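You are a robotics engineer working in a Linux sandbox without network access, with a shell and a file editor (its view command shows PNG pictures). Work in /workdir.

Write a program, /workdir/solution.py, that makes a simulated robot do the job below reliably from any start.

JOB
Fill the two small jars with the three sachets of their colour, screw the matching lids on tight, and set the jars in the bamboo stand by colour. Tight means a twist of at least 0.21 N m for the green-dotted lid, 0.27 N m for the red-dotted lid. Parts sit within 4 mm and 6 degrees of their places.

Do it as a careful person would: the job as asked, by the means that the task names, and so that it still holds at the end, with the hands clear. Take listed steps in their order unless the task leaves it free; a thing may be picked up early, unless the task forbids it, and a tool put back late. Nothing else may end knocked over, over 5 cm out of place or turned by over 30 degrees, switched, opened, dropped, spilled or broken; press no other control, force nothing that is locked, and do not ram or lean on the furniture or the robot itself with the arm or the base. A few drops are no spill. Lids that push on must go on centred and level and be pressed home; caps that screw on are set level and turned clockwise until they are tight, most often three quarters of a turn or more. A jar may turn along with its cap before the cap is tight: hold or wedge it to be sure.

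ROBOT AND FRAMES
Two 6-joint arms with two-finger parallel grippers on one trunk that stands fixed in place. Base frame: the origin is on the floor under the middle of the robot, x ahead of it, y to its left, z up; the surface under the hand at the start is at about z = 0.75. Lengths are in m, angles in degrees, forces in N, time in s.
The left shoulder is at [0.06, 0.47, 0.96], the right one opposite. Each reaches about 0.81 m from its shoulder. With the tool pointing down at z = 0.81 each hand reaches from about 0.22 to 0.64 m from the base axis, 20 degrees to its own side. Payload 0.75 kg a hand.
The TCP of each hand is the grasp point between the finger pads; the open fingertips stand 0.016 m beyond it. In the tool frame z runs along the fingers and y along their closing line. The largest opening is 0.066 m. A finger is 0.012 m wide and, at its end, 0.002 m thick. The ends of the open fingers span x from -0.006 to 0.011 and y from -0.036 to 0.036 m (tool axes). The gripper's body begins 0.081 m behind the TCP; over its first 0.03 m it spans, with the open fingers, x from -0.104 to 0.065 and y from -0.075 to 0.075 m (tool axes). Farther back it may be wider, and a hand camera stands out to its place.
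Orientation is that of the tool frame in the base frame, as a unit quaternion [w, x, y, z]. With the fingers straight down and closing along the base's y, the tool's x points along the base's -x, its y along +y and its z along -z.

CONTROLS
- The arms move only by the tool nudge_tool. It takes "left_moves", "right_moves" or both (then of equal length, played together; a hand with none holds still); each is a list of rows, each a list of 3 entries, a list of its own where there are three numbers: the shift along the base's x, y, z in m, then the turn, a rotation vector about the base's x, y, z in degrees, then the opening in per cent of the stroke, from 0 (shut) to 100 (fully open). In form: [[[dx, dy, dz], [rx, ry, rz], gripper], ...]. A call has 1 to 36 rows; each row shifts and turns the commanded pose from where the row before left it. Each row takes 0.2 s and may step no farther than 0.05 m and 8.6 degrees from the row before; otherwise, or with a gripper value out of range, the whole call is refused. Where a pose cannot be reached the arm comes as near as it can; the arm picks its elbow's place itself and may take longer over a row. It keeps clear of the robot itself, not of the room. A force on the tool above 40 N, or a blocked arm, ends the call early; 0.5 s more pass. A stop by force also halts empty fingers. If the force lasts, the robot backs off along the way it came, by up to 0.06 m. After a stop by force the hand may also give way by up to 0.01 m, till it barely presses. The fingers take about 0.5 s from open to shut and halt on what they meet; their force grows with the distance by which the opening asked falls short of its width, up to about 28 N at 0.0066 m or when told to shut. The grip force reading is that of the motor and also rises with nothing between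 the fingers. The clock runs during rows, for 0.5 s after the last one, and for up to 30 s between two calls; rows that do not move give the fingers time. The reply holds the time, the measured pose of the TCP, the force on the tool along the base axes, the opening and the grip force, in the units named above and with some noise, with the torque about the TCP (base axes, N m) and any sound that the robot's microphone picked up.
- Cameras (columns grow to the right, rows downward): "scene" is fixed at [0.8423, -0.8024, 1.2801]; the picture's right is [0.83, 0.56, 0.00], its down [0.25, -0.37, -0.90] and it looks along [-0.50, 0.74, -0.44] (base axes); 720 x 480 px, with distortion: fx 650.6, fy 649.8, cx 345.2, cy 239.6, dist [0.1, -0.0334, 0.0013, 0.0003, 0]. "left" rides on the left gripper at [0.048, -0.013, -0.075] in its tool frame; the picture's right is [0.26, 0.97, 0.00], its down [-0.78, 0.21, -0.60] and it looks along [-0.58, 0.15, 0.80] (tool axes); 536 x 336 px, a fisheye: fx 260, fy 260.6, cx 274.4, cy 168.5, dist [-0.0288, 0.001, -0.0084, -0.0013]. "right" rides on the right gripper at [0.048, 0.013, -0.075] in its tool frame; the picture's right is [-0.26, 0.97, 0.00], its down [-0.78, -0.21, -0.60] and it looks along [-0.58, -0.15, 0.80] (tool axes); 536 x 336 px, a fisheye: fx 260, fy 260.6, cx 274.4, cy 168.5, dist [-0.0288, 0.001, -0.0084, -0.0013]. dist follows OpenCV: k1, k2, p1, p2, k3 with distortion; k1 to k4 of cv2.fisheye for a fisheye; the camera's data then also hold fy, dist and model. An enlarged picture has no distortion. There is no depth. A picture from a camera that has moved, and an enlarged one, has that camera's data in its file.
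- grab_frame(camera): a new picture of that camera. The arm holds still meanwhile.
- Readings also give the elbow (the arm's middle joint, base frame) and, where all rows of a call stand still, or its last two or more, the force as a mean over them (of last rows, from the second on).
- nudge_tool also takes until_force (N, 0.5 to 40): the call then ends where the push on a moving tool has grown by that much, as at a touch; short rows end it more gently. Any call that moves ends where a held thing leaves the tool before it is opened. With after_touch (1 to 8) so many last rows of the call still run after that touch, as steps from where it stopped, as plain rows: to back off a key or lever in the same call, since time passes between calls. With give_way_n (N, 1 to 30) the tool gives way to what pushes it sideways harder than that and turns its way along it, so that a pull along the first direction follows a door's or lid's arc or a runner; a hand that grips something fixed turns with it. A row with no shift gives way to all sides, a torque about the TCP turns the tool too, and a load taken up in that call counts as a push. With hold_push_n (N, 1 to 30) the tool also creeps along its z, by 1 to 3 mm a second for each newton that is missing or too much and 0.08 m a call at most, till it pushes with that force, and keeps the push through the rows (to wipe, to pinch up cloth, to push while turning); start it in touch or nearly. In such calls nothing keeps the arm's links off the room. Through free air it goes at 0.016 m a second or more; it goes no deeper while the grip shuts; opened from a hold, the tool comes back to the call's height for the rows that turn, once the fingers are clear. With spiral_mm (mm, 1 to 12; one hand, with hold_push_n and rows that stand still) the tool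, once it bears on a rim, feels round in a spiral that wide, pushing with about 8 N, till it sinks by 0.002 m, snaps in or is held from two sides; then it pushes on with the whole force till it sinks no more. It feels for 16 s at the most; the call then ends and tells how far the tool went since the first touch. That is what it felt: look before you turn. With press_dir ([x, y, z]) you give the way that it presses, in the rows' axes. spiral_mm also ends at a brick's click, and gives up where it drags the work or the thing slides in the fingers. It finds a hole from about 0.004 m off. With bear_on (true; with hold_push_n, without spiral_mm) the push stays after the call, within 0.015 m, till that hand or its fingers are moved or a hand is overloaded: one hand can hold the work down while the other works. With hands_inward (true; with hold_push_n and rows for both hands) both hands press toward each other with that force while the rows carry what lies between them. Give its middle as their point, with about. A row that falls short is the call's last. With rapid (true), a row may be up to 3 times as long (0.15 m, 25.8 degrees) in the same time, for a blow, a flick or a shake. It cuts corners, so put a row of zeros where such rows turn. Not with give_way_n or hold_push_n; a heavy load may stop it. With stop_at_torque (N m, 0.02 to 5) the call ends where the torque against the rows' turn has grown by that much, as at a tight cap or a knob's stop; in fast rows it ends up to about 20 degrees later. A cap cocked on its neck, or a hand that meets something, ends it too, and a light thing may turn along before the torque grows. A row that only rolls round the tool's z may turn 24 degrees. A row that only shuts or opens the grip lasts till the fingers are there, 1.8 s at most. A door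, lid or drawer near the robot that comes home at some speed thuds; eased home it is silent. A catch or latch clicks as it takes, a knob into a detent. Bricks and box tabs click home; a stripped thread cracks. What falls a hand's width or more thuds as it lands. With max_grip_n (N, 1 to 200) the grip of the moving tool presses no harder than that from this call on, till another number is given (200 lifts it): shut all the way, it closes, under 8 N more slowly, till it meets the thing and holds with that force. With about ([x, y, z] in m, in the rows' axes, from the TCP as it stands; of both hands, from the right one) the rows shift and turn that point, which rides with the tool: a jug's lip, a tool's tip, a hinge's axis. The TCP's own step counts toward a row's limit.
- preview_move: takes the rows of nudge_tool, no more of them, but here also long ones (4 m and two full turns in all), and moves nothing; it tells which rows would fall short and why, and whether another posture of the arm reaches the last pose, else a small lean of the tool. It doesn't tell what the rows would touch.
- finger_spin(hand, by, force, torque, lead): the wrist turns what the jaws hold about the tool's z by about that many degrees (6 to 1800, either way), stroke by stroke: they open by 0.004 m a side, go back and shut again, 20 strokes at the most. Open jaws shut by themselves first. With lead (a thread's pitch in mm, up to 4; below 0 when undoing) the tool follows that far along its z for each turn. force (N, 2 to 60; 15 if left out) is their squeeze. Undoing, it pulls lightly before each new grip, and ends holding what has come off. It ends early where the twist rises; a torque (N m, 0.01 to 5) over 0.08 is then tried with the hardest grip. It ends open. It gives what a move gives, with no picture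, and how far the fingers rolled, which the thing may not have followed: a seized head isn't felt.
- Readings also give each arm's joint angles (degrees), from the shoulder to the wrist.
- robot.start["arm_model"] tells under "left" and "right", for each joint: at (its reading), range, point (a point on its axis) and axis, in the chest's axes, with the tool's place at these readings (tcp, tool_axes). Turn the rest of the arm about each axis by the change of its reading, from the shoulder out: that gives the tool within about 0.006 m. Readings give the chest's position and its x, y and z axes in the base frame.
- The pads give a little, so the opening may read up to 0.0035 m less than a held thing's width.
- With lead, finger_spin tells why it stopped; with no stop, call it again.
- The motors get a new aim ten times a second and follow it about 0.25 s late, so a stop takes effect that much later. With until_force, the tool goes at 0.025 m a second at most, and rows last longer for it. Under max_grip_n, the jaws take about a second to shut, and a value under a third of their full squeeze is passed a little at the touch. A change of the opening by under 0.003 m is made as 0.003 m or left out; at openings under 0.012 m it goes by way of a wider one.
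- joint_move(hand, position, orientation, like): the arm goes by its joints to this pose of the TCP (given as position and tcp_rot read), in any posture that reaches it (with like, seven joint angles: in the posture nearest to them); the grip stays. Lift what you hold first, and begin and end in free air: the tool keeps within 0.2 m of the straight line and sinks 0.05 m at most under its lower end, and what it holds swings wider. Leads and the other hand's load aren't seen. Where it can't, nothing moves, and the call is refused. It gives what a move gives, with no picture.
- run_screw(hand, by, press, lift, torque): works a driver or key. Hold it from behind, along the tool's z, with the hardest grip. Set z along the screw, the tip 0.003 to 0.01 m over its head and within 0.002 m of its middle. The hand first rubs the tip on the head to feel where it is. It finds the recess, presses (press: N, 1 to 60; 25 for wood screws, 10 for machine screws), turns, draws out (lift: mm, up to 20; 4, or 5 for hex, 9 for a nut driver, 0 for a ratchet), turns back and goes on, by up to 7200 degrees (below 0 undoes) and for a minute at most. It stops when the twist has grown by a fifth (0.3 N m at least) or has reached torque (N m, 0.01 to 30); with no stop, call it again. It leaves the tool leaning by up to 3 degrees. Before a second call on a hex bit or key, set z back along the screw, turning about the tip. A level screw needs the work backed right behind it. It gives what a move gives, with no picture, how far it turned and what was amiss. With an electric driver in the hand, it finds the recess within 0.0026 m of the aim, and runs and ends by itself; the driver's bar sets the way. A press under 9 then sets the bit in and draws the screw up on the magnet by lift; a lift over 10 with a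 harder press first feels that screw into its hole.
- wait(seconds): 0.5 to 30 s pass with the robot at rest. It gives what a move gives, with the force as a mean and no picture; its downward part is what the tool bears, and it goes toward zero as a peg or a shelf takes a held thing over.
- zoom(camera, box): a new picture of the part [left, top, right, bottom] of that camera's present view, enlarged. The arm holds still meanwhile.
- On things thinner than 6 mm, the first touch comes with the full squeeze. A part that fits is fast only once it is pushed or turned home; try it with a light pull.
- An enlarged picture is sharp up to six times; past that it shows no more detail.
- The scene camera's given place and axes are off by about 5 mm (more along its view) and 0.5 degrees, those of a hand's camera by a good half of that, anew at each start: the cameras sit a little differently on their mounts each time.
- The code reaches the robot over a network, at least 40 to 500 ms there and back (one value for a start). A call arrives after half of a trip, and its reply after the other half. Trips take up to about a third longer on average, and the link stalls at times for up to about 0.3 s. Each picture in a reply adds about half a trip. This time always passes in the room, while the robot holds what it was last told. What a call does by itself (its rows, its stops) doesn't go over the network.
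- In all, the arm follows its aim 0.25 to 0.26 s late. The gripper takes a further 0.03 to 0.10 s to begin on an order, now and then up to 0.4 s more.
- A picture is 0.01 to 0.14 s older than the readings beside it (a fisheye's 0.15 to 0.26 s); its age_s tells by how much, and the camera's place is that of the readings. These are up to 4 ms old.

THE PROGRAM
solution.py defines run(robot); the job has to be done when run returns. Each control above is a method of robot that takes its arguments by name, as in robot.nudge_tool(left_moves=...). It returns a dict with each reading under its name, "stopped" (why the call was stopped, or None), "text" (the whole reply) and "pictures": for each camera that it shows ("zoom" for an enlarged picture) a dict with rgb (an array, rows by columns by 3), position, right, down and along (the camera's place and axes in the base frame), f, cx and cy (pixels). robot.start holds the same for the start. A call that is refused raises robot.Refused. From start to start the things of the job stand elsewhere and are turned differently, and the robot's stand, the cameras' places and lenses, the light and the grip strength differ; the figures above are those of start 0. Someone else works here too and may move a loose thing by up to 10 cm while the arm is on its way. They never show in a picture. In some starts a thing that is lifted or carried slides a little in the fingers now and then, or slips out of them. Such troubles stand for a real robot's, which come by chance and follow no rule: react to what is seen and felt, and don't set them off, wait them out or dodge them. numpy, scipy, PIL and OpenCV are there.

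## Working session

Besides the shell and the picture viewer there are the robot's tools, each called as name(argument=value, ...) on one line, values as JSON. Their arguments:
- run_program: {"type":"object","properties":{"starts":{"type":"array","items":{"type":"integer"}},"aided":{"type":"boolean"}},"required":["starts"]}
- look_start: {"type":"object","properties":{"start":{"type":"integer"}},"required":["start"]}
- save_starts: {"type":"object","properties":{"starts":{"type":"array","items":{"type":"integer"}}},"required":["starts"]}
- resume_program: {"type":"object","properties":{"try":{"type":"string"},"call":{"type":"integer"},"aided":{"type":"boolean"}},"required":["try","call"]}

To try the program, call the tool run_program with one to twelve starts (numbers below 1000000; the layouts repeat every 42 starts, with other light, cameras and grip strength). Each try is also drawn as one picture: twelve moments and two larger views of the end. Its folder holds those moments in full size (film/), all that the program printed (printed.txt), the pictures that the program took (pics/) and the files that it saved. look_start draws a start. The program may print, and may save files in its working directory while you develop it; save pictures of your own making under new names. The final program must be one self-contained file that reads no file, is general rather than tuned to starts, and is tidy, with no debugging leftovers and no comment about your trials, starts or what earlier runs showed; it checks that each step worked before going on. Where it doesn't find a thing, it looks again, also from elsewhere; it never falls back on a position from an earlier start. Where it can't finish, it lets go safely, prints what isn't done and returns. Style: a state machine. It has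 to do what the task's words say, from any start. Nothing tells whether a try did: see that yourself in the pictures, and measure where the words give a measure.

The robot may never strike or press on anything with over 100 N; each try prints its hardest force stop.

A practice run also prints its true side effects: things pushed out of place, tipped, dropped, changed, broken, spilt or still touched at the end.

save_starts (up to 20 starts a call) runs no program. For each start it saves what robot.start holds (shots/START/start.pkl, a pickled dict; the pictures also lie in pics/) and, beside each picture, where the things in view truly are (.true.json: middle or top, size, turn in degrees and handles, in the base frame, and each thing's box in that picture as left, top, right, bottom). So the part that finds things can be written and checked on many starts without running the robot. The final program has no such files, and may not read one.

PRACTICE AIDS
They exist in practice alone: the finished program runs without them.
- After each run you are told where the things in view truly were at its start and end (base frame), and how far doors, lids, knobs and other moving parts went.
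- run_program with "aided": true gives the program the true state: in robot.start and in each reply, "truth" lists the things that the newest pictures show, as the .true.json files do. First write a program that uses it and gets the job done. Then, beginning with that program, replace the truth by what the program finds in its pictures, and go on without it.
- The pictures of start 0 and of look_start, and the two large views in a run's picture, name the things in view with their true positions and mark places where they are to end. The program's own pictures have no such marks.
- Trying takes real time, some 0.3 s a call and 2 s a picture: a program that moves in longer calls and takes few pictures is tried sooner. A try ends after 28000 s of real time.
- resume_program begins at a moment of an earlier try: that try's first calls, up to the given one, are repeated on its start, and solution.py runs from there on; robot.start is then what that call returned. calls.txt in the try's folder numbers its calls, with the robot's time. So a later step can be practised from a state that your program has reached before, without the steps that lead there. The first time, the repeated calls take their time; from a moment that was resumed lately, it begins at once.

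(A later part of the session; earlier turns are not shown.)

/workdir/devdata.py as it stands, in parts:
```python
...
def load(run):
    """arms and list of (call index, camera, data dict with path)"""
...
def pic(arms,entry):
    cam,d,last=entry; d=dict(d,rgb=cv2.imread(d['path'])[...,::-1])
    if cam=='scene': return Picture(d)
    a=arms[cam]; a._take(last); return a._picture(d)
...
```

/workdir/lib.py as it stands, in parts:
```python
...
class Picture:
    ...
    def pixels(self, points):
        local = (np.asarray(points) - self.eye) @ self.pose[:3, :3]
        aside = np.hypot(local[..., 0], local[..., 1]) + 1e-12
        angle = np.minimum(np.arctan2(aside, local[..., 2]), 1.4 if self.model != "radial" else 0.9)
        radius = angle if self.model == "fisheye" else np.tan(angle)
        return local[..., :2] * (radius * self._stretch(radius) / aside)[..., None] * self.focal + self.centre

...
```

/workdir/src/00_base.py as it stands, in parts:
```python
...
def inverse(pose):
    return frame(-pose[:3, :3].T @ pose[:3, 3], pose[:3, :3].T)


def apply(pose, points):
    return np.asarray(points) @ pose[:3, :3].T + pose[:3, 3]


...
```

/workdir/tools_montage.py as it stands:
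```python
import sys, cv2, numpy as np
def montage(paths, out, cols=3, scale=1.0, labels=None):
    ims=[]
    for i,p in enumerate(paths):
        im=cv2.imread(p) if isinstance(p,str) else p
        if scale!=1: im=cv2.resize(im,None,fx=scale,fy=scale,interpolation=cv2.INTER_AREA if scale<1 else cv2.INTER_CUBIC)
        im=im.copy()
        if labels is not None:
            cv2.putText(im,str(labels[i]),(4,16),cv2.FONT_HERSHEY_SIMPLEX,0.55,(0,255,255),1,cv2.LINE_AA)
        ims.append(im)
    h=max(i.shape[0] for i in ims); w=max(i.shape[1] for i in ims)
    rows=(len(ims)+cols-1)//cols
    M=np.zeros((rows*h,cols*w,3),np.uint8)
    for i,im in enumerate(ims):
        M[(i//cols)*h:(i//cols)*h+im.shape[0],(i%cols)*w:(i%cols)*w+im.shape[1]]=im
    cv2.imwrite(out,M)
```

```bash
cd /workdir && sed -n '/^cal/,$p' runs/009_start2/out.txt | cut -c1-240
```

```text
cal [ 0.08 -0.19  0.   -2.76 -0.59 -0.99] [ 1.5  -0.43 -1.08] sd [0.97 0.29 0.36 0.14 0.19 0.94]
 left t 40.7 n 29 miss [-0.23 -0.5  -1.09] [ 0.36 -0.06  0.11] F [-11.9, 18.4, -6.8] T [-0.19, -0.24, 0.03] open 0.066 0.0 
fingers left 1.00 True [-0.12  0.84 -3.51]
  sight left stand cover 0.99 True odd 1.8 moved [-6.68  6.95] at [ 471.52 -125.32]
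 left t 44.6 n 32 miss [ 1.26 -1.74 -0.47] [-0.18 -0.16 -0.08] F [-10.9, 20.5, -4.2] T [-0.06, 0.09, -0.03] open 0.066 0.1 
  sight left stand cover 0.20 False odd -1.0 moved [0. 0.] at [ 471.52 -125.32]
 left t 49.8 n 34 miss [-1.12  0.77 -1.18] [0.15 0.05 0.08] F [0.5, -1.2, -4.5] T [0.04, 0.08, 0.01] open 0.066 0.0 
  sight left stand cover 0.42 False odd -1.0 moved [0. 0.] at [ 471.52 -125.32]
 left t 53.4 n 36 miss [ 1.33 -1.68  2.98] [-0.5  -0.08 -0.12] F [8.2, -10.8, -1.0] T [0.26, 0.2, 0.07] open 0.066 0.0 
  sight left stand cover 0.86 False odd 7.1 moved [0. 0.] at [ 471.52 -125.32]
 left t 56.5 n 38 miss [-0.33  2.98 -0.47] [-0.26 -0.21  0.47] F [-2.3, 13.2, -1.9] T [-0.26, 0.05, -0.13] open 0.066 0.1 
  sight left stand cover 0.61 True odd 6.2 moved [ 2.52 -1.02] at [ 474.05 -126.34]
 left t 61.1 n 40 miss [1.26 0.83 0.27] [-0.09  0.11 -0.67] F [-9.4, 6.1, -0.9] T [-0.02, 0.04, 0.03] open 0.066 0.0 
  sight left stand cover 0.56 False odd -1.0 moved [0. 0.] at [ 474.05 -126.34]
cal [ 0.91  0.34 -0.83 -2.27  0.76  1.88] [-0.04  0.43 -3.61] sd [0.24 0.3  0.42 0.16 0.24 0.48]
  sight right red jar cover 0.85 True odd 4.3 moved [-0.19 -2.15] at [ 494.81 -268.15]
  sight right red jar cover 0.85 True odd 3.5 moved [0.13 0.2 ] at [ 494.94 -267.96]
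jar shut right t 86.0 n 55 miss [ 0.64 -0.31  0.84] [-0.07 -0.05 -0.07] F [3.2, 1.7, -0.7] T [0.04, 0.07, 0.0] open 0.0502 25.0 
up right t 89.2 n 58 miss [ -0.25  -0.53 167.01] [-0.09  0.38  0.19] F [-17.4, -7.5, -9.5] T [0.07, -0.36, -0.01] open 0.0499 24.9 
    T bamboo jar stand [0.472, -0.125, 0.762] yaw 147.0 tilt 0 {}
    T small jar [0.501, -0.362, 0.817] yaw 7.0 tilt 0 {}
    T small jar [0.359, -0.077, 0.831] yaw 27.0 tilt 0 {}
down right t 99.4 n 64 miss [-0.48 -0.29  2.43] [0.07 0.02 0.  ] F [1.0, 2.0, 2.8] T [-0.24, 0.3, 0.0] open 0.0499 25.0 
    T bamboo jar stand [0.472, -0.125, 0.762] yaw 147.0 tilt 0 {}
    T small jar [0.501, -0.362, 0.817] yaw 7.0 tilt 0 {}
    T small jar [0.357, -0.077, 0.817] yaw 27.0 tilt 0 {}
  sight right red jar cover 0.88 True odd 2.0 moved [-1.91  0.1 ] at [358.09 -79.9 ]
  sight right red jar cover 0.88 True odd 2.0 moved [-0.49 -0.12] at [357.6  -80.02]
[-43.66  -6.21 100.06   2.52  86.04 -44.97] [-76.61  24.9  121.73 -34.11 -60.26  17.37]
swung left t 120.6 n 73 miss [-0.71 -2.38  6.35] [-0.66 -0.17 -0.08] F [1.1, -3.5, 4.5] T [0.18, 0.24, -0.01] open 0.066 0.0 
[-76.78  24.41 121.28 -34.29 -60.08  17.59]
 left t 127.6 n 79 miss [ 1.37 -0.83  8.81] [-0.42 -0.01 -0.06] F [-2.2, 3.9, 4.7] T [-0.05, -0.04, 0.07] open 0.066 0.0 
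[-76.4   43.03 117.86 -30.03 -72.29   8.1 ]
  sight left red jar cover 0.68 True odd 2.6 moved [-1.2   1.65] at [356.4  -78.37]
 left t 134.8 n 88 miss [-24.82  23.74  11.49] [-0.89  0.21 -0.32] F [-1.8, 6.6, 5.2] T [-0.19, -0.12, 0.12] open 0.066 0.0 
  sight left red jar cover 0.57 False odd -1.0 moved [0. 0.] at [356.4  -78.37]
 left t 142.8 n 96 miss [-33.39  51.82  17.8 ] [ 2.3  -2.75 -4.25] F [-1.4, 2.9, -7.9] T [-0.21, -0.11, 0.12] open 0.066 0.0 
 jar [357, -77, 817] y27 t0 lid [337, -350, 758] y-96 t0
hold left t 145.4 n 99 miss [-33.28  50.4   19.41] [ 2.29 -2.74 -4.4 ] F [-0.8, 4.1, -7.7] T [-0.25, -0.17, 0.03] open 0.0 20.3 
 jar [357, -77, 817] y27 t0 lid [337, -350, 758] y-96 t0
  sight right red jar cover 0.87 True odd 1.3 moved [-0.05  0.05] at [356.34 -78.32]
  sight right red jar cover 0.88 True odd 1.3 moved [-0.21 -0.11] at [356.13 -78.43]
  sight right red lid cover 1.00 True odd 1.1 moved [0.04 0.18] at [ 337.24 -350.33]
  sight right red lid cover 1.00 True odd 1.1 moved [ 1.25 -0.06] at [ 338.49 -350.39]
shut right t 171.3 n 118 miss [-0.16  0.33 -0.59] [-0.15  0.05  0.09] F [4.4, 2.2, -1.6] T [0.04, -0.2, 0.03] open 0.0583 25.4 
lifted right t 173.5 n 119 miss [ 1.24  0.73 -1.73] [-0.03 -0.12 -0.22] F [0.9, 0.1, -8.7] T [0.18, -0.29, -0.05] open 0.0583 25.5 
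held cover 1.0 dot [-0.05  0.54  3.24] axis [ -0.2    0.03 -57.3 ]
 right t 181.0 n 124 miss [-0.56 -0.01 -0.4 ] [-0.25 -0.05 -0.12] F [0.8, 0.6, -4.2] T [0.02, 0.06, -0.02] open 0.0583 26.0 
held cover 1.0 dot [-0.33  0.29  3.96] axis [ -0.08  -0.23 -57.3 ]
 right t 189.7 n 133 miss [-0.3  -0.47 -0.33] [-0.2   0.13  0.11] F [4.7, 6.6, -1.7] T [-0.17, 0.22, 0.04] open 0.0583 25.5 
 right t 191.7 n 134 miss [0.48 1.87 0.98] [ 0.29 -0.25  0.32] F [1.6, 2.5, 7.9] T [-0.38, 0.18, 0.05] open 0.0586 25.6 
 jar [357, -75, 817] y27 t1 lid [357, -75, 884] y-63 t1
0 0 roll 8.1 cmd 8.4 TR [0.17, -0.25, 0.06] TL [-0.01, -0.01, 0.01] F [-5.9, -9.5, 0.9] [0.7, -1.2, -3.5] 0.0586 [358.09 -76.79 895.32]  jar [358, -75, 817] y20 t1 lid [358, -76, 883] y-73 t1 [("right joints allow a turn about the tool's z 
0 1 roll 17.9 cmd 18.4 TR [-0.45, 0.2, 0.07] TL [0.03, 0.04, 0.0] F [5.7, 4.4, 8.8] [0.3, -1.5, -3.0] 0.0586 [358.88 -76.95 895.05]  jar [359, -76, 817] y18 t0 lid [358, -76, 883] y-83 t0 [("right joints allow a turn about the tool's z of",
0 2 roll 27.9 cmd 28.4 TR [-0.61, 0.24, 0.11] TL [-0.02, 0.02, 0.02] F [6.6, 5.7, 9.6] [0.6, -1.0, -2.9] 0.0586 [359.38 -77.35 894.95]  jar [359, -76, 817] y16 t0 lid [359, -76, 883] y-93 t0 [("right joints allow a turn about the tool's z o
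0 3 roll 37.9 cmd 38.4 TR [0.17, -0.48, 0.05] TL [0.01, 0.01, -0.01] F [-6.4, -9.0, 0.0] [0.8, -1.3, -1.9] 0.0586 [358.7  -77.78 894.72]  jar [359, -76, 817] y13 t0 lid [358, -77, 883] y-103 t0 [("right joints allow a turn about the tool's 
0 4 roll 47.9 cmd 48.4 TR [-0.14, -0.01, 0.06] TL [-0.02, 0.0, 0.01] F [-2.6, -4.6, 5.2] [0.4, -1.1, -1.8] 0.0586 [358.91 -77.87 894.64]  jar [359, -77, 817] y8 t0 lid [359, -77, 883] y-113 t0 [("right joints allow a turn about the tool's z
0 5 roll 58.0 cmd 58.4 TR [-0.24, 0.02, 0.09] TL [-0.03, -0.01, 0.01] F [1.1, -0.9, 5.1] [-0.3, -0.7, -2.6] 0.0586 [359.11 -78.07 894.55]  jar [359, -77, 817] y6 t0 lid [359, -77, 883] y-123 t0 [("right joints allow a turn about the tool's 
0 6 roll 67.8 cmd 68.4 TR [-0.34, 0.16, 0.08] TL [-0.01, 0.0, -0.01] F [1.8, 0.6, 7.8] [-0.4, -0.4, -2.3] 0.0586 [359.11 -78.17 894.44]  jar [359, -77, 817] y5 t0 lid [359, -77, 883] y-133 t0 [("right joints allow a turn about the tool's z 
0 7 roll 78.0 cmd 78.4 TR [-0.08, -0.08, 0.07] TL [0.01, 0.01, 0.0] F [-2.3, -6.8, 3.5] [1.1, -1.3, -2.0] 0.0586 [359.12 -78.26 894.35]  jar [359, -77, 817] y4 t0 lid [359, -77, 883] y-143 t0 [("right joints allow a turn about the tool's z 
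0 8 roll 88.0 cmd 88.4 TR [-0.15, 0.06, 0.07] TL [-0.02, 0.05, -0.01] F [1.4, -1.2, 5.4] [1.0, -1.9, -2.8] 0.0586 [359.02 -78.27 894.35]  jar [359, -77, 817] y1 t0 lid [359, -77, 883] y-153 t0 [("right joints allow a turn about the tool's z
0 9 roll 97.8 cmd 98.4 TR [-0.45, 0.25, 0.11] TL [0.0, -0.03, -0.03] F [3.1, 0.4, 9.2] [-0.2, -2.0, -1.5] 0.0586 [358.93 -78.57 894.35]  jar [359, -77, 817] y0 t0 lid [359, -77, 883] y-163 t0 [("right joints allow a turn about the tool's z 
0 10 roll 107.7 cmd 108.4 TR [-0.29, 0.13, 0.08] TL [-0.01, 0.02, 0.0] F [2.5, 0.3, 7.0] [-0.3, -1.3, -2.5] 0.0586 [358.73 -78.58 894.24]  jar [359, -77, 817] y-1 t0 lid [359, -77, 883] y-173 t0 [("right joints allow a turn about the tool's
0 11 roll 118.0 cmd 118.4 TR [-0.25, 0.14, 0.13] TL [-0.06, 0.03, 0.06] F [1.9, -0.7, 6.7] [0.7, -1.0, -0.8] 0.0586 [358.52 -78.48 894.13]  jar [359, -77, 817] y-3 t0 lid [358, -77, 883] y177 t1 [("right joints allow a turn about the tool's
0 12 roll 127.6 cmd 128.4 TR [-0.12, 0.02, 0.12] TL [-0.01, 0.01, -0.02] F [-1.0, -2.7, 5.8] [0.3, -0.4, -1.0] 0.0586 [358.21 -78.09 894.21]  jar [359, -77, 817] y-5 t1 lid [358, -76, 882] y167 t1 [("right joints allow a turn about the tool
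0 13 roll 137.7 cmd 138.4 TR [0.01, -0.05, 0.09] TL [0.01, 0.0, -0.01] F [-2.4, -4.2, 5.0] [0.8, -1.8, -2.3] 0.0586 [357.51 -77.9  894.11]  jar [358, -77, 817] y-12 t0 lid [358, -76, 882] y157 t0 [("right joints allow a turn about the tool'
0 14 roll 147.6 cmd 148.4 TR [0.01, -0.02, 0.05] TL [0.01, 0.04, 0.0] F [-5.2, -6.2, 2.4] [1.0, 0.1, -1.5] 0.0586 [356.29 -77.05 894.03]  jar [356, -76, 817] y-21 t0 lid [356, -75, 882] y147 t0 [("right joints allow a turn about the tool's 
0 15 roll 158.0 cmd 158.4 TR [-0.21, 0.31, 0.11] TL [-0.01, 0.02, -0.02] F [-0.7, 0.1, 5.0] [0.6, 0.1, -1.2] 0.0586 [355.17 -75.33 894.05]  jar [355, -74, 817] y-29 t0 lid [355, -74, 882] y137 t0 [("right joints allow a turn about the tool'
0 16 roll 167.8 cmd 168.4 TR [0.14, -0.07, 0.08] TL [0.0, -0.01, 0.04] F [-6.2, -7.2, 0.9] [0.0, -0.5, -2.1] 0.0586 [354.77 -75.24 894.04]  jar [355, -74, 817] y-39 t0 lid [355, -74, 882] y127 t0 [("right joints allow a turn about the tool'
back right t 226.9 n 172 miss [-0.49  0.77 -3.24] [-0.11  0.05 -0.17] F [-4.4, -6.2, 0.3] T [0.08, -0.12, 0.03] open 0.066 0.1 
 jar [355, -74, 817] y-39 t0 lid [355, -74, 882] y127 t0
shut right t 228.9 n 174 miss [-0.7   1.08 -3.33] [-0.06 -0.05  0.09] F [3.6, 4.3, 6.4] T [-0.39, 0.14, 0.0] open 0.0577 26.4 
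1 0 roll 7.7 cmd 8.4 TR [0.06, -0.4, 0.08] TL [-0.01, 0.03, 0.02] F [-2.3, -3.5, 0.6] [0.2, 0.6, -1.2] 0.0577 [356.67 -76.46 891.31]  jar [358, -73, 818] y-47 t1 lid [358, -75, 883] y118 t1 [("right joints allow a turn about the tool's z of
1 1 roll 17.9 cmd 18.4 TR [-0.01, -0.22, -0.01] TL [-0.01, -0.03, 0.02] F [1.7, -0.3, 3.3] [-0.8, -0.2, -2.0] 0.0577 [357.29 -77.27 891.21]  jar [359, -74, 818] y-57 t1 lid [359, -76, 883] y108 t1 [("right joints allow a turn about the tool
1 2 roll 27.9 cmd 28.4 TR [-0.03, -0.21, 0.03] TL [-0.01, -0.03, 0.01] F [1.3, 0.7, 3.2] [0.7, 0.1, -1.7] 0.0577 [357.6  -77.66 891.23]  jar [360, -75, 818] y-67 t1 lid [359, -76, 883] y98 t2 [("right joints allow a turn about the tool's z 
1 3 roll 38.2 cmd 38.4 TR [0.23, -0.28, 0.02] TL [-0.02, 0.03, 0.01] F [-5.3, -7.2, 0.3] [0.6, -1.2, -1.9] 0.0577 [357.32 -77.98 891.32]  jar [359, -75, 818] y-78 t1 lid [358, -77, 883] y88 t1 [("right joints allow a turn about the tool's z
1 4 roll 47.8 cmd 48.4 TR [-0.46, 0.08, 0.11] TL [0.01, -0.01, 0.02] F [2.3, 2.0, 5.4] [0.3, -0.3, -1.6] 0.0577 [357.73 -78.47 891.24]  jar [360, -76, 818] y-87 t1 lid [359, -77, 883] y78 t1 [("right joints allow a turn about the tool's z o
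1 5 roll 58.1 cmd 58.4 TR [-0.28, 0.13, 0.07] TL [-0.03, 0.02, -0.03] F [-1.1, -2.6, 2.3] [0.3, -1.1, -1.4] 0.0577 [357.02 -78.3  891.2 ]  jar [359, -76, 818] y-94 t1 lid [358, -77, 883] y68 t1 [("right joints allow a turn about the tool's 
1 6 roll 68.1 cmd 68.4 TR [0.02, -0.08, 0.04] TL [-0.04, 0.03, -0.02] F [-4.5, -7.4, 0.5] [-0.2, -0.6, -2.2] 0.0577 [356.93 -78.71 891.2 ]  jar [359, -77, 818] y-104 t1 lid [358, -78, 883] y58 t1 [("right joints allow a turn about the tool'
1 7 roll 77.9 cmd 78.4 TR [-0.42, 0.37, 0.05] TL [-0.02, 0.01, -0.02] F [1.1, 0.1, 5.6] [-0.9, -1.1, -1.9] 0.0577 [357.24 -78.79 891.22]  jar [359, -78, 818] y-108 t1 lid [358, -78, 883] y48 t1 [("right joints allow a turn about the tool's 
1 8 roll 87.8 cmd 88.4 TR [-0.21, 0.1, 0.03] TL [0.02, 0.01, 0.0] F [-1.7, -4.5, 1.8] [-0.3, -0.2, 0.0] 0.0577 [357.13 -78.71 891.18]  jar [359, -78, 818] y-115 t1 lid [358, -78, 883] y38 t1 [("right joints allow a turn about the tool's z o
1 9 roll 98.0 cmd 98.4 TR [-0.24, 0.18, 0.08] TL [-0.02, -0.01, 0.01] F [-1.1, -4.1, 3.1] [-0.8, -0.6, -0.5] 0.0577 [357.15 -78.89 891.22]  jar [359, -79, 818] y-122 t1 lid [358, -78, 883] y28 t2 [("right joints allow a turn about the tool'
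1 10 roll 107.8 cmd 108.4 TR [-0.29, 0.25, 0.03] TL [-0.04, -0.03, -0.01] F [-2.7, -2.8, 2.4] [1.0, 0.3, -2.1] 0.0577 [356.22 -78.03 891.16]  jar [358, -78, 818] y-130 t1 lid [357, -77, 882] y18 t1 [("right joints allow a turn about the too
1 11 roll 118.0 cmd 118.4 TR [0.13, -0.03, 0.02] TL [-0.01, -0.04, 0.01] F [-8.3, -10.4, -0.3] [0.3, 0.0, -0.9] 0.0577 [356.13 -78.33 891.17]  jar [358, -79, 818] y-140 t1 lid [357, -78, 883] y8 t1 [("right joints allow a turn about the too
1 12 roll 128.0 cmd 128.4 TR [0.23, 0.02, 0.02] TL [0.05, 0.01, 0.0] F [-4.2, -6.6, 1.1] [-0.2, -1.3, -1.3] 0.0577 [356.13 -78.22 891.18]  jar [358, -79, 818] y-150 t1 lid [356, -78, 883] y-2 t1 [("right joints allow a turn about the tool's
1 13 roll 137.6 cmd 138.4 TR [0.09, 0.06, 0.08] TL [0.01, 0.05, -0.01] F [-4.5, -4.9, 2.6] [-0.7, -1.4, -0.8] 0.0577 [355.73 -78.03 891.16]  jar [357, -79, 818] y-159 t2 lid [356, -78, 883] y-12 t2 [("right joints allow a turn about the too
1 14 roll 147.6 cmd 148.4 TR [-0.21, 0.26, 0.13] TL [-0.01, 0.01, 0.03] F [-1.3, -1.7, 5.2] [0.5, 0.0, -0.7] 0.0577 [355.22 -77.95 891.35]  jar [356, -79, 818] y-168 t2 lid [355, -77, 883] y-22 t2 [("right joints allow a turn about the tool
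1 15 roll 157.9 cmd 158.4 TR [0.09, 0.04, 0.04] TL [0.02, 0.01, -0.02] F [-6.8, -8.1, -0.2] [0.4, 0.4, -0.9] 0.0577 [355.12 -77.65 891.44]  jar [355, -79, 818] y-178 t2 lid [355, -77, 883] y-32 t2 [("right joints allow a turn about the tool
1 16 roll 167.8 cmd 168.4 TR [0.16, -0.03, 0.01] TL [-0.04, 0.0, -0.03] F [-7.0, -7.9, -0.8] [0.3, -0.3, -1.2] 0.0577 [354.81 -77.05 891.34]  jar [355, -78, 818] y172 t2 lid [355, -76, 883] y-42 t2 [("right joints allow a turn about the too
back right t 263.2 n 210 miss [ 0.21  1.   -4.41] [-0.16 -0.1   0.09] F [-0.5, 0.9, 1.6] T [-0.15, 0.02, 0.03] open 0.066 0.0 
 jar [360, -81, 818] y-171 t1 lid [359, -80, 882] y-24 t1
shut right t 265.2 n 212 miss [ 0.4   0.78 -4.54] [-0.12  0.06  0.19] F [-3.1, -3.7, 0.7] T [0.1, -0.11, 0.0] open 0.0573 26.1 
2 0 roll 7.6 cmd 8.4 TR [-0.3, 0.29, 0.11] TL [0.02, 0.01, 0.0] F [4.8, 5.4, 5.8] [0.1, -0.2, -0.3] 0.0573 [356.88 -77.1  889.97]  jar [357, -80, 818] y-178 t3 lid [355, -77, 883] y-33 t3 [("right joints allow a turn about the tool's z of",
2 1 roll 17.9 cmd 18.4 TR [0.0, 0.07, 0.08] TL [0.02, 0.03, 0.0] F [-0.7, -1.9, 3.1] [-0.5, -0.9, -0.3] 0.0573 [355.79 -76.79 889.98]  jar [355, -80, 818] y173 t3 lid [354, -77, 883] y-43 t3 [("right joints allow a turn about the tool's z o
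2 2 roll 27.8 cmd 28.4 TR [0.39, -0.12, 0.02] TL [-0.02, -0.01, 0.0] F [-6.3, -6.4, -1.0] [0.3, 0.5, -1.0] 0.0573 [355.29 -76.71 889.96]  jar [353, -80, 818] y163 t3 lid [353, -76, 883] y-53 t3 [("right joints allow a turn about the tool's 
2 3 roll 37.9 cmd 38.4 TR [0.35, -0.14, 0.03] TL [0.0, 0.0, 0.02] F [-4.2, -6.4, -0.3] [-0.2, -0.6, -0.1] 0.0573 [355.1  -76.72 889.95]  jar [352, -80, 818] y153 t4 lid [353, -76, 883] y-63 t4 [("right joints allow a turn about the tool's z
2 4 roll 48.0 cmd 48.4 TR [0.2, -0.03, 0.05] TL [0.01, 0.05, 0.04] F [-3.5, -3.3, -0.2] [0.9, -0.7, -1.3] 0.0573 [354.68 -76.01 889.96]  jar [350, -78, 818] y143 t4 lid [353, -75, 883] y-73 t4 [("right joints allow a turn about the tool's z
2 5 roll 58.0 cmd 58.4 TR [0.32, -0.07, 0.05] TL [0.02, 0.01, 0.01] F [-3.9, -2.7, 0.6] [-0.5, 0.8, -1.0] 0.0573 [354.68 -76.   889.97]  jar [350, -77, 819] y133 t4 lid [353, -74, 883] y-83 t4 [("right joints allow a turn about the tool's z
2 6 roll 67.9 cmd 68.4 TR [0.28, -0.08, 0.04] TL [0.04, 0.01, 0.04] F [-2.8, -3.2, 0.3] [-1.2, -0.4, -0.3] 0.0573 [354.68 -75.9  889.96]  jar [349, -77, 819] y123 t4 lid [353, -74, 883] y-93 t4 [("right joints allow a turn about the tool's 
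2 7 roll 77.7 cmd 78.4 TR [0.27, -0.11, 0.0] TL [-0.02, -0.02, -0.02] F [-3.1, -3.8, 0.1] [-0.1, 1.0, -0.7] 0.0573 [354.68 -76.01 889.96]  jar [349, -76, 819] y114 t4 lid [353, -74, 883] y-103 t4 [("right joints allow a turn about the tool'
2 8 roll 87.7 cmd 88.4 TR [0.19, -0.06, 0.04] TL [0.03, 0.02, -0.03] F [-3.7, -2.4, 0.8] [-0.4, 0.0, -0.2] 0.0573 [354.69 -76.12 889.95]  jar [349, -75, 819] y104 t4 lid [353, -73, 883] y-113 t4 [("right joints allow a turn about the tool's
2 9 roll 97.9 cmd 98.4 TR [0.33, -0.08, 0.0] TL [-0.02, -0.02, 0.03] F [-4.3, -3.9, 0.3] [0.0, -0.8, -1.1] 0.0573 [354.7  -76.31 889.96]  jar [349, -74, 819] y93 t4 lid [353, -73, 883] y-123 t4 [("right joints allow a turn about the tool's 
2 10 roll 107.7 cmd 108.4 TR [0.15, 0.02, 0.01] TL [-0.02, 0.0, -0.01] F [-2.8, -0.8, 0.0] [-0.3, -0.7, 0.3] 0.0573 [354.8  -76.42 889.96]  jar [349, -73, 819] y84 t4 lid [354, -73, 883] y-133 t4 [("right joints allow a turn about the tool'
2 11 roll 117.8 cmd 118.4 TR [0.28, -0.1, 0.0] TL [0.03, 0.0, -0.01] F [-4.0, -6.3, -0.6] [0.3, -0.6, -0.8] 0.0573 [354.8  -76.42 889.95]  jar [350, -72, 819] y74 t4 lid [354, -73, 883] y-143 t4 [("right joints allow a turn about the tool's
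2 12 roll 127.9 cmd 128.4 TR [0.25, -0.11, -0.02] TL [0.0, 0.02, -0.02] F [-5.3, -5.7, -0.2] [0.7, 0.6, 0.4] 0.0573 [355.01 -76.51 889.98]  jar [351, -72, 819] y63 t4 lid [355, -73, 883] y-153 t4 [("right joints allow a turn about the tool'
2 13 roll 137.7 cmd 138.4 TR [0.05, 0.03, 0.01] TL [0.0, 0.0, 0.02] F [-0.3, 1.8, 1.9] [0.4, -0.8, -0.8] 0.0573 [355.1  -76.51 889.97]  jar [351, -71, 818] y54 t4 lid [355, -73, 883] y-163 t4 [("right joints allow a turn about the tool's z 
2 14 roll 147.7 cmd 148.4 TR [-0.02, -0.04, 0.1] TL [-0.03, -0.01, -0.01] F [-4.5, -4.9, 0.4] [-0.5, -0.4, -0.2] 0.0573 [354.53 -77.34 889.95]  jar [351, -72, 819] y44 t4 lid [355, -74, 883] y-173 t4 [("right joints allow a turn about the t
2 15 roll 157.5 cmd 158.4 TR [-0.31, 0.14, 0.07] TL [-0.02, 0.02, -0.01] F [2.1, 3.9, 2.5] [0.2, 0.5, -1.3] 0.0573 [355.02 -77.03 889.85]  jar [353, -71, 819] y34 t4 lid [356, -74, 883] y177 t4 [("right joints allow a turn about the tool's 
2 16 roll 167.9 cmd 168.4 TR [0.28, -0.19, -0.04] TL [0.02, -0.04, 0.01] F [-5.7, -7.0, 0.9] [0.3, 0.7, -0.5] 0.0573 [355.41 -77.45 890.13]  jar [354, -71, 818] y23 t4 lid [357, -74, 883] y167 t4 [("right joints allow a turn about the tool'
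```

```bash
cd /workdir && python3 - <<'EOF'
import pickle
log=pickle.load(open('runs/009_start2/log.pkl','rb')); st=pickle.load(open('runs/009_start2/start.pkl','rb'))
for i in (72,73,74,78,83,84,87,90,91,95):
    n,k,r=log[i]
    if 'left_position' in r: print(i+1,r['left_position'],r['left_joint angles'],r['left_elbow'],[(a,r[a]) for a in r if a not in st])
print(log[90][2]['text'][-500:])
EOF
python3 -c "
from tools_montage import montage
import glob
f=sorted(glob.glob('runs/009_start2/pics/*.png'))
f=[x for x in f if 30<int(x.split('/')[-1][:3])<175]
print([x[-12:-4] for x in f])
"
```

```text
73 [0.2741, -0.0155, 0.9592] [76.8, 24.4, 0.0, 121.3, 34.3, -60.1, -17.7] [0.101, 0.2969, 1.209] [("left joints allow a turn about the tool's z of", [150.0, -190.0])]
74 [0.2747, -0.0145, 0.8517] [76.5, 42.9, 0.0, 118.1, 30.1, -72.2, -8.2] [0.1178, 0.2291, 1.1391] [('left hand out of reach, approached as far as the arm can', "row 5 (row 5: the arm would meet the robot's body; short by 0.01 m and 0.0 degrees)"), ("left joints allow a turn about the tool's z of", [0.0, -30.0])]
75 [0.2748, -0.0147, 0.8517] [76.5, 42.9, 0.0, 118.0, 30.1, -72.2, -8.2] [0.1178, 0.2291, 1.1391] [('left hand out of reach, approached as far as the arm can', "row 1 (row 1: the arm would meet the robot's body; short by 0.006 m and 0.0 degrees)"), ("left joints allow a turn about the tool's z of", [0.0, -30.0])]
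79 [0.2752, -0.015, 0.8518] [76.4, 42.9, 0.0, 117.9, 30.1, -72.2, -8.2] [0.1178, 0.2291, 1.1391] [('left hand out of reach, approached as far as the arm can', "row 1 (row 1: the arm would meet the robot's body; short by 0.009 m and 1.0 degrees)"), ("left joints allow a turn about the tool's z of", [0.0, -30.0])]
84 [0.2754, -0.0153, 0.8517] [76.4, 43.0, 0.0, 117.8, 30.1, -72.2, -8.2] [0.1178, 0.2291, 1.1391] [('left hand out of reach, approached as far as the arm can', "row 1 (row 1: the arm would meet the robot's body; short by 0.037 m and 1.0 degrees)"), ("left joints allow a turn about the tool's z of", [0.0, -30.0])]
85 [0.2785, -0.0163, 0.8522] [76.0, 43.1, 0.0, 117.4, 29.8, -71.9, -8.2] [0.1199, 0.2291, 1.1381] [('left hand out of reach, approached as far as the arm can', "row 1 (row 1: the arm would meet the robot's body; short by 0.032 m and 1.0 degrees)"), ("left joints allow a turn about the tool's z of", [0.0, -110.0])]
88 [0.2787, -0.017, 0.8523] [76.0, 43.2, 0.0, 117.2, 29.7, -71.8, -8.2] [0.1199, 0.2291, 1.1381] [('left hand out of reach, approached as far as the arm can', "row 1 (row 1: the arm would meet the robot's body; short by 0.03 m and 2.0 degrees)"), ("left joints allow a turn about the tool's z of", [0.0, -110.0])]
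91 [0.2847, -0.018, 0.8517] [75.1, 43.5, 0.0, 116.6, 28.9, -71.5, -8.2] [0.1239, 0.2289, 1.1369] [('left hand out of reach, approached as far as the arm can', "row 3 (row 3: the arm would meet the robot's body; short by 0.004 m and 0.0 degrees)"), ("left joints allow a turn about the tool's z of", [0.0, -40.0])]
92 [0.2848, -0.0183, 0.8517] [75.1, 43.5, 0.0, 116.5, 28.9, -71.5, -8.2] [0.1239, 0.2289, 1.1369] [('left hand out of reach, approached as far as the arm can', "row 1 (row 1: the arm would meet the robot's body; short by 0.029 m and 5.0 degrees)"), ("left joints allow a turn about the tool's z of", [0.0, -40.0])]
96 [0.3092, -0.0286, 0.8581] [69.9, 42.9, 0.0, 114.2, 20.1, -67.0, -10.8] [0.1452, 0.2371, 1.1391] [("left joints allow a turn about the tool's z of", [100.0, -180.0])]
hort by 0.004 m and 0.0 degrees)
right_position: [0.2958, -0.3465, 0.9986]
right_tcp_rot: [-0.015, 0.017, 1.0, 0.018]
right_force: [3.7, 2.8, -0.9]
right_wrist_torque: [0.04, -0.13, -0.02]
right_opening: 0.066
right_grasp_force: 0.2
right_joint angles: [25.7, -15.8, 0.0, 118.7, 2.6, 77.8, 27.0]
right_elbow: [0.038, -0.4809, 1.265]
left joints allow a turn about the tool's z of: [0.0, -40.0]
chest position: [-0.0001, -0.0001, 0.9601]
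chest axes: [[1.0, 0.0, 0.0], [0.0, 1.0, 0.0], [0.0, 0.0, 1.0]]
['033_zoom', '037_zoom', '038_zoom', '040_zoom', '043_zoom', '045_zoom', '048_zoom', '050_zoom', '054_zoom', '057_zoom', '069_zoom', '70_right', '078_zoom', '083_zoom', '085_zoom', '088_zoom', '099_left', '100_zoom', '101_zoom', '109_left', '110_zoom', '118_left', '119_zoom', '121_zoom', '122_left', '124_zoom', '127_zoom', '129_zoom', '134_zoom', '144_zoom', '150_zoom', '151_zoom', '152_left', '161_zoom', '162_left', '164_zoom', '166_zoom', '168_zoom', '170_zoom', '173_zoom']
```

View /workdir/runs/009_start2/film.png

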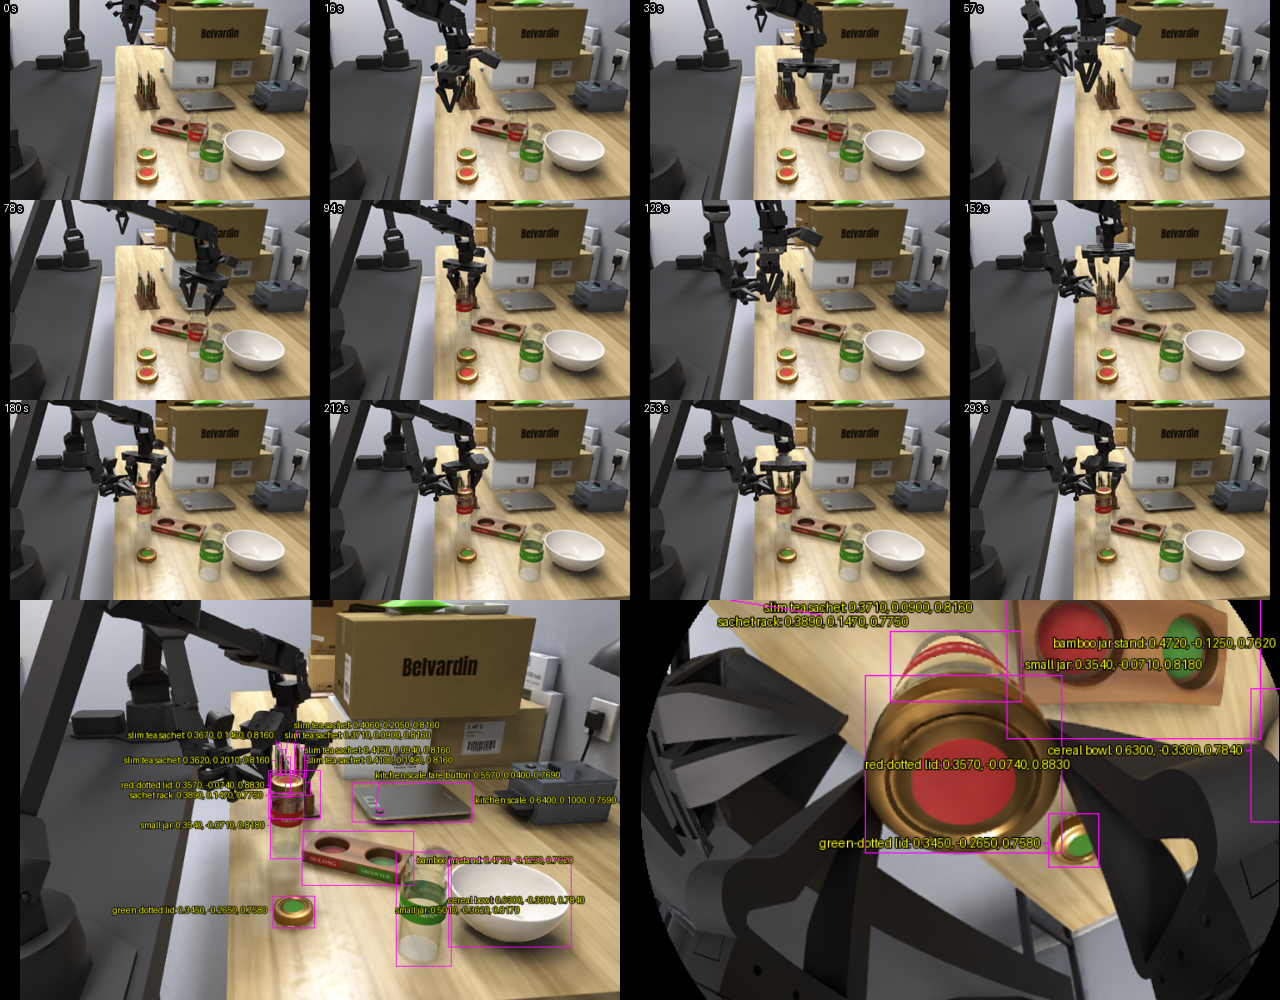

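```bash
cd /workdir
cat > an15.py <<'EOF'
from devdata import *
from tools_montage import montage
run='runs/009_start2'
arms,pics,log,start=load(run); ims=[]
for k,(ci,pose,links) in enumerate(pickle.load(open(run+'/shots.pkl','rb'))):
    p=pic(arms,pics[ci]); im=np.ascontiguousarray((255*(p.rgb[...,::-1]/255)**0.6).astype(np.uint8)); im=cv2.resize(im,None,fx=2,fy=2)
    for a in np.arange(-0.14,0.141,0.02):
        for z in np.arange(-0.22,0.021,0.02):
            u=p.pixels(apply(pose,[a,0,z] if k==0 else [0,a,z]))*2; big=abs(a)<1e-6 or abs(z)<1e-6 or abs(z+0.1)<1e-6
            cv2.circle(im,(int(u[0]),int(u[1])),3,(0,0,255) if big else (255,0,255),-1)
    print(p.eye,apply(inverse(pose),p.eye))
    ims.append(im[:,250:1200])
montage(ims,'tmp/a.png',2,1)
EOF
python3 an15.py
```

```text
[ 0.28 -0.88  1.2 ] [ 0.   -0.59 -0.25]
[ 0.28 -0.88  1.2 ] [ 0.6   0.   -0.25]
```

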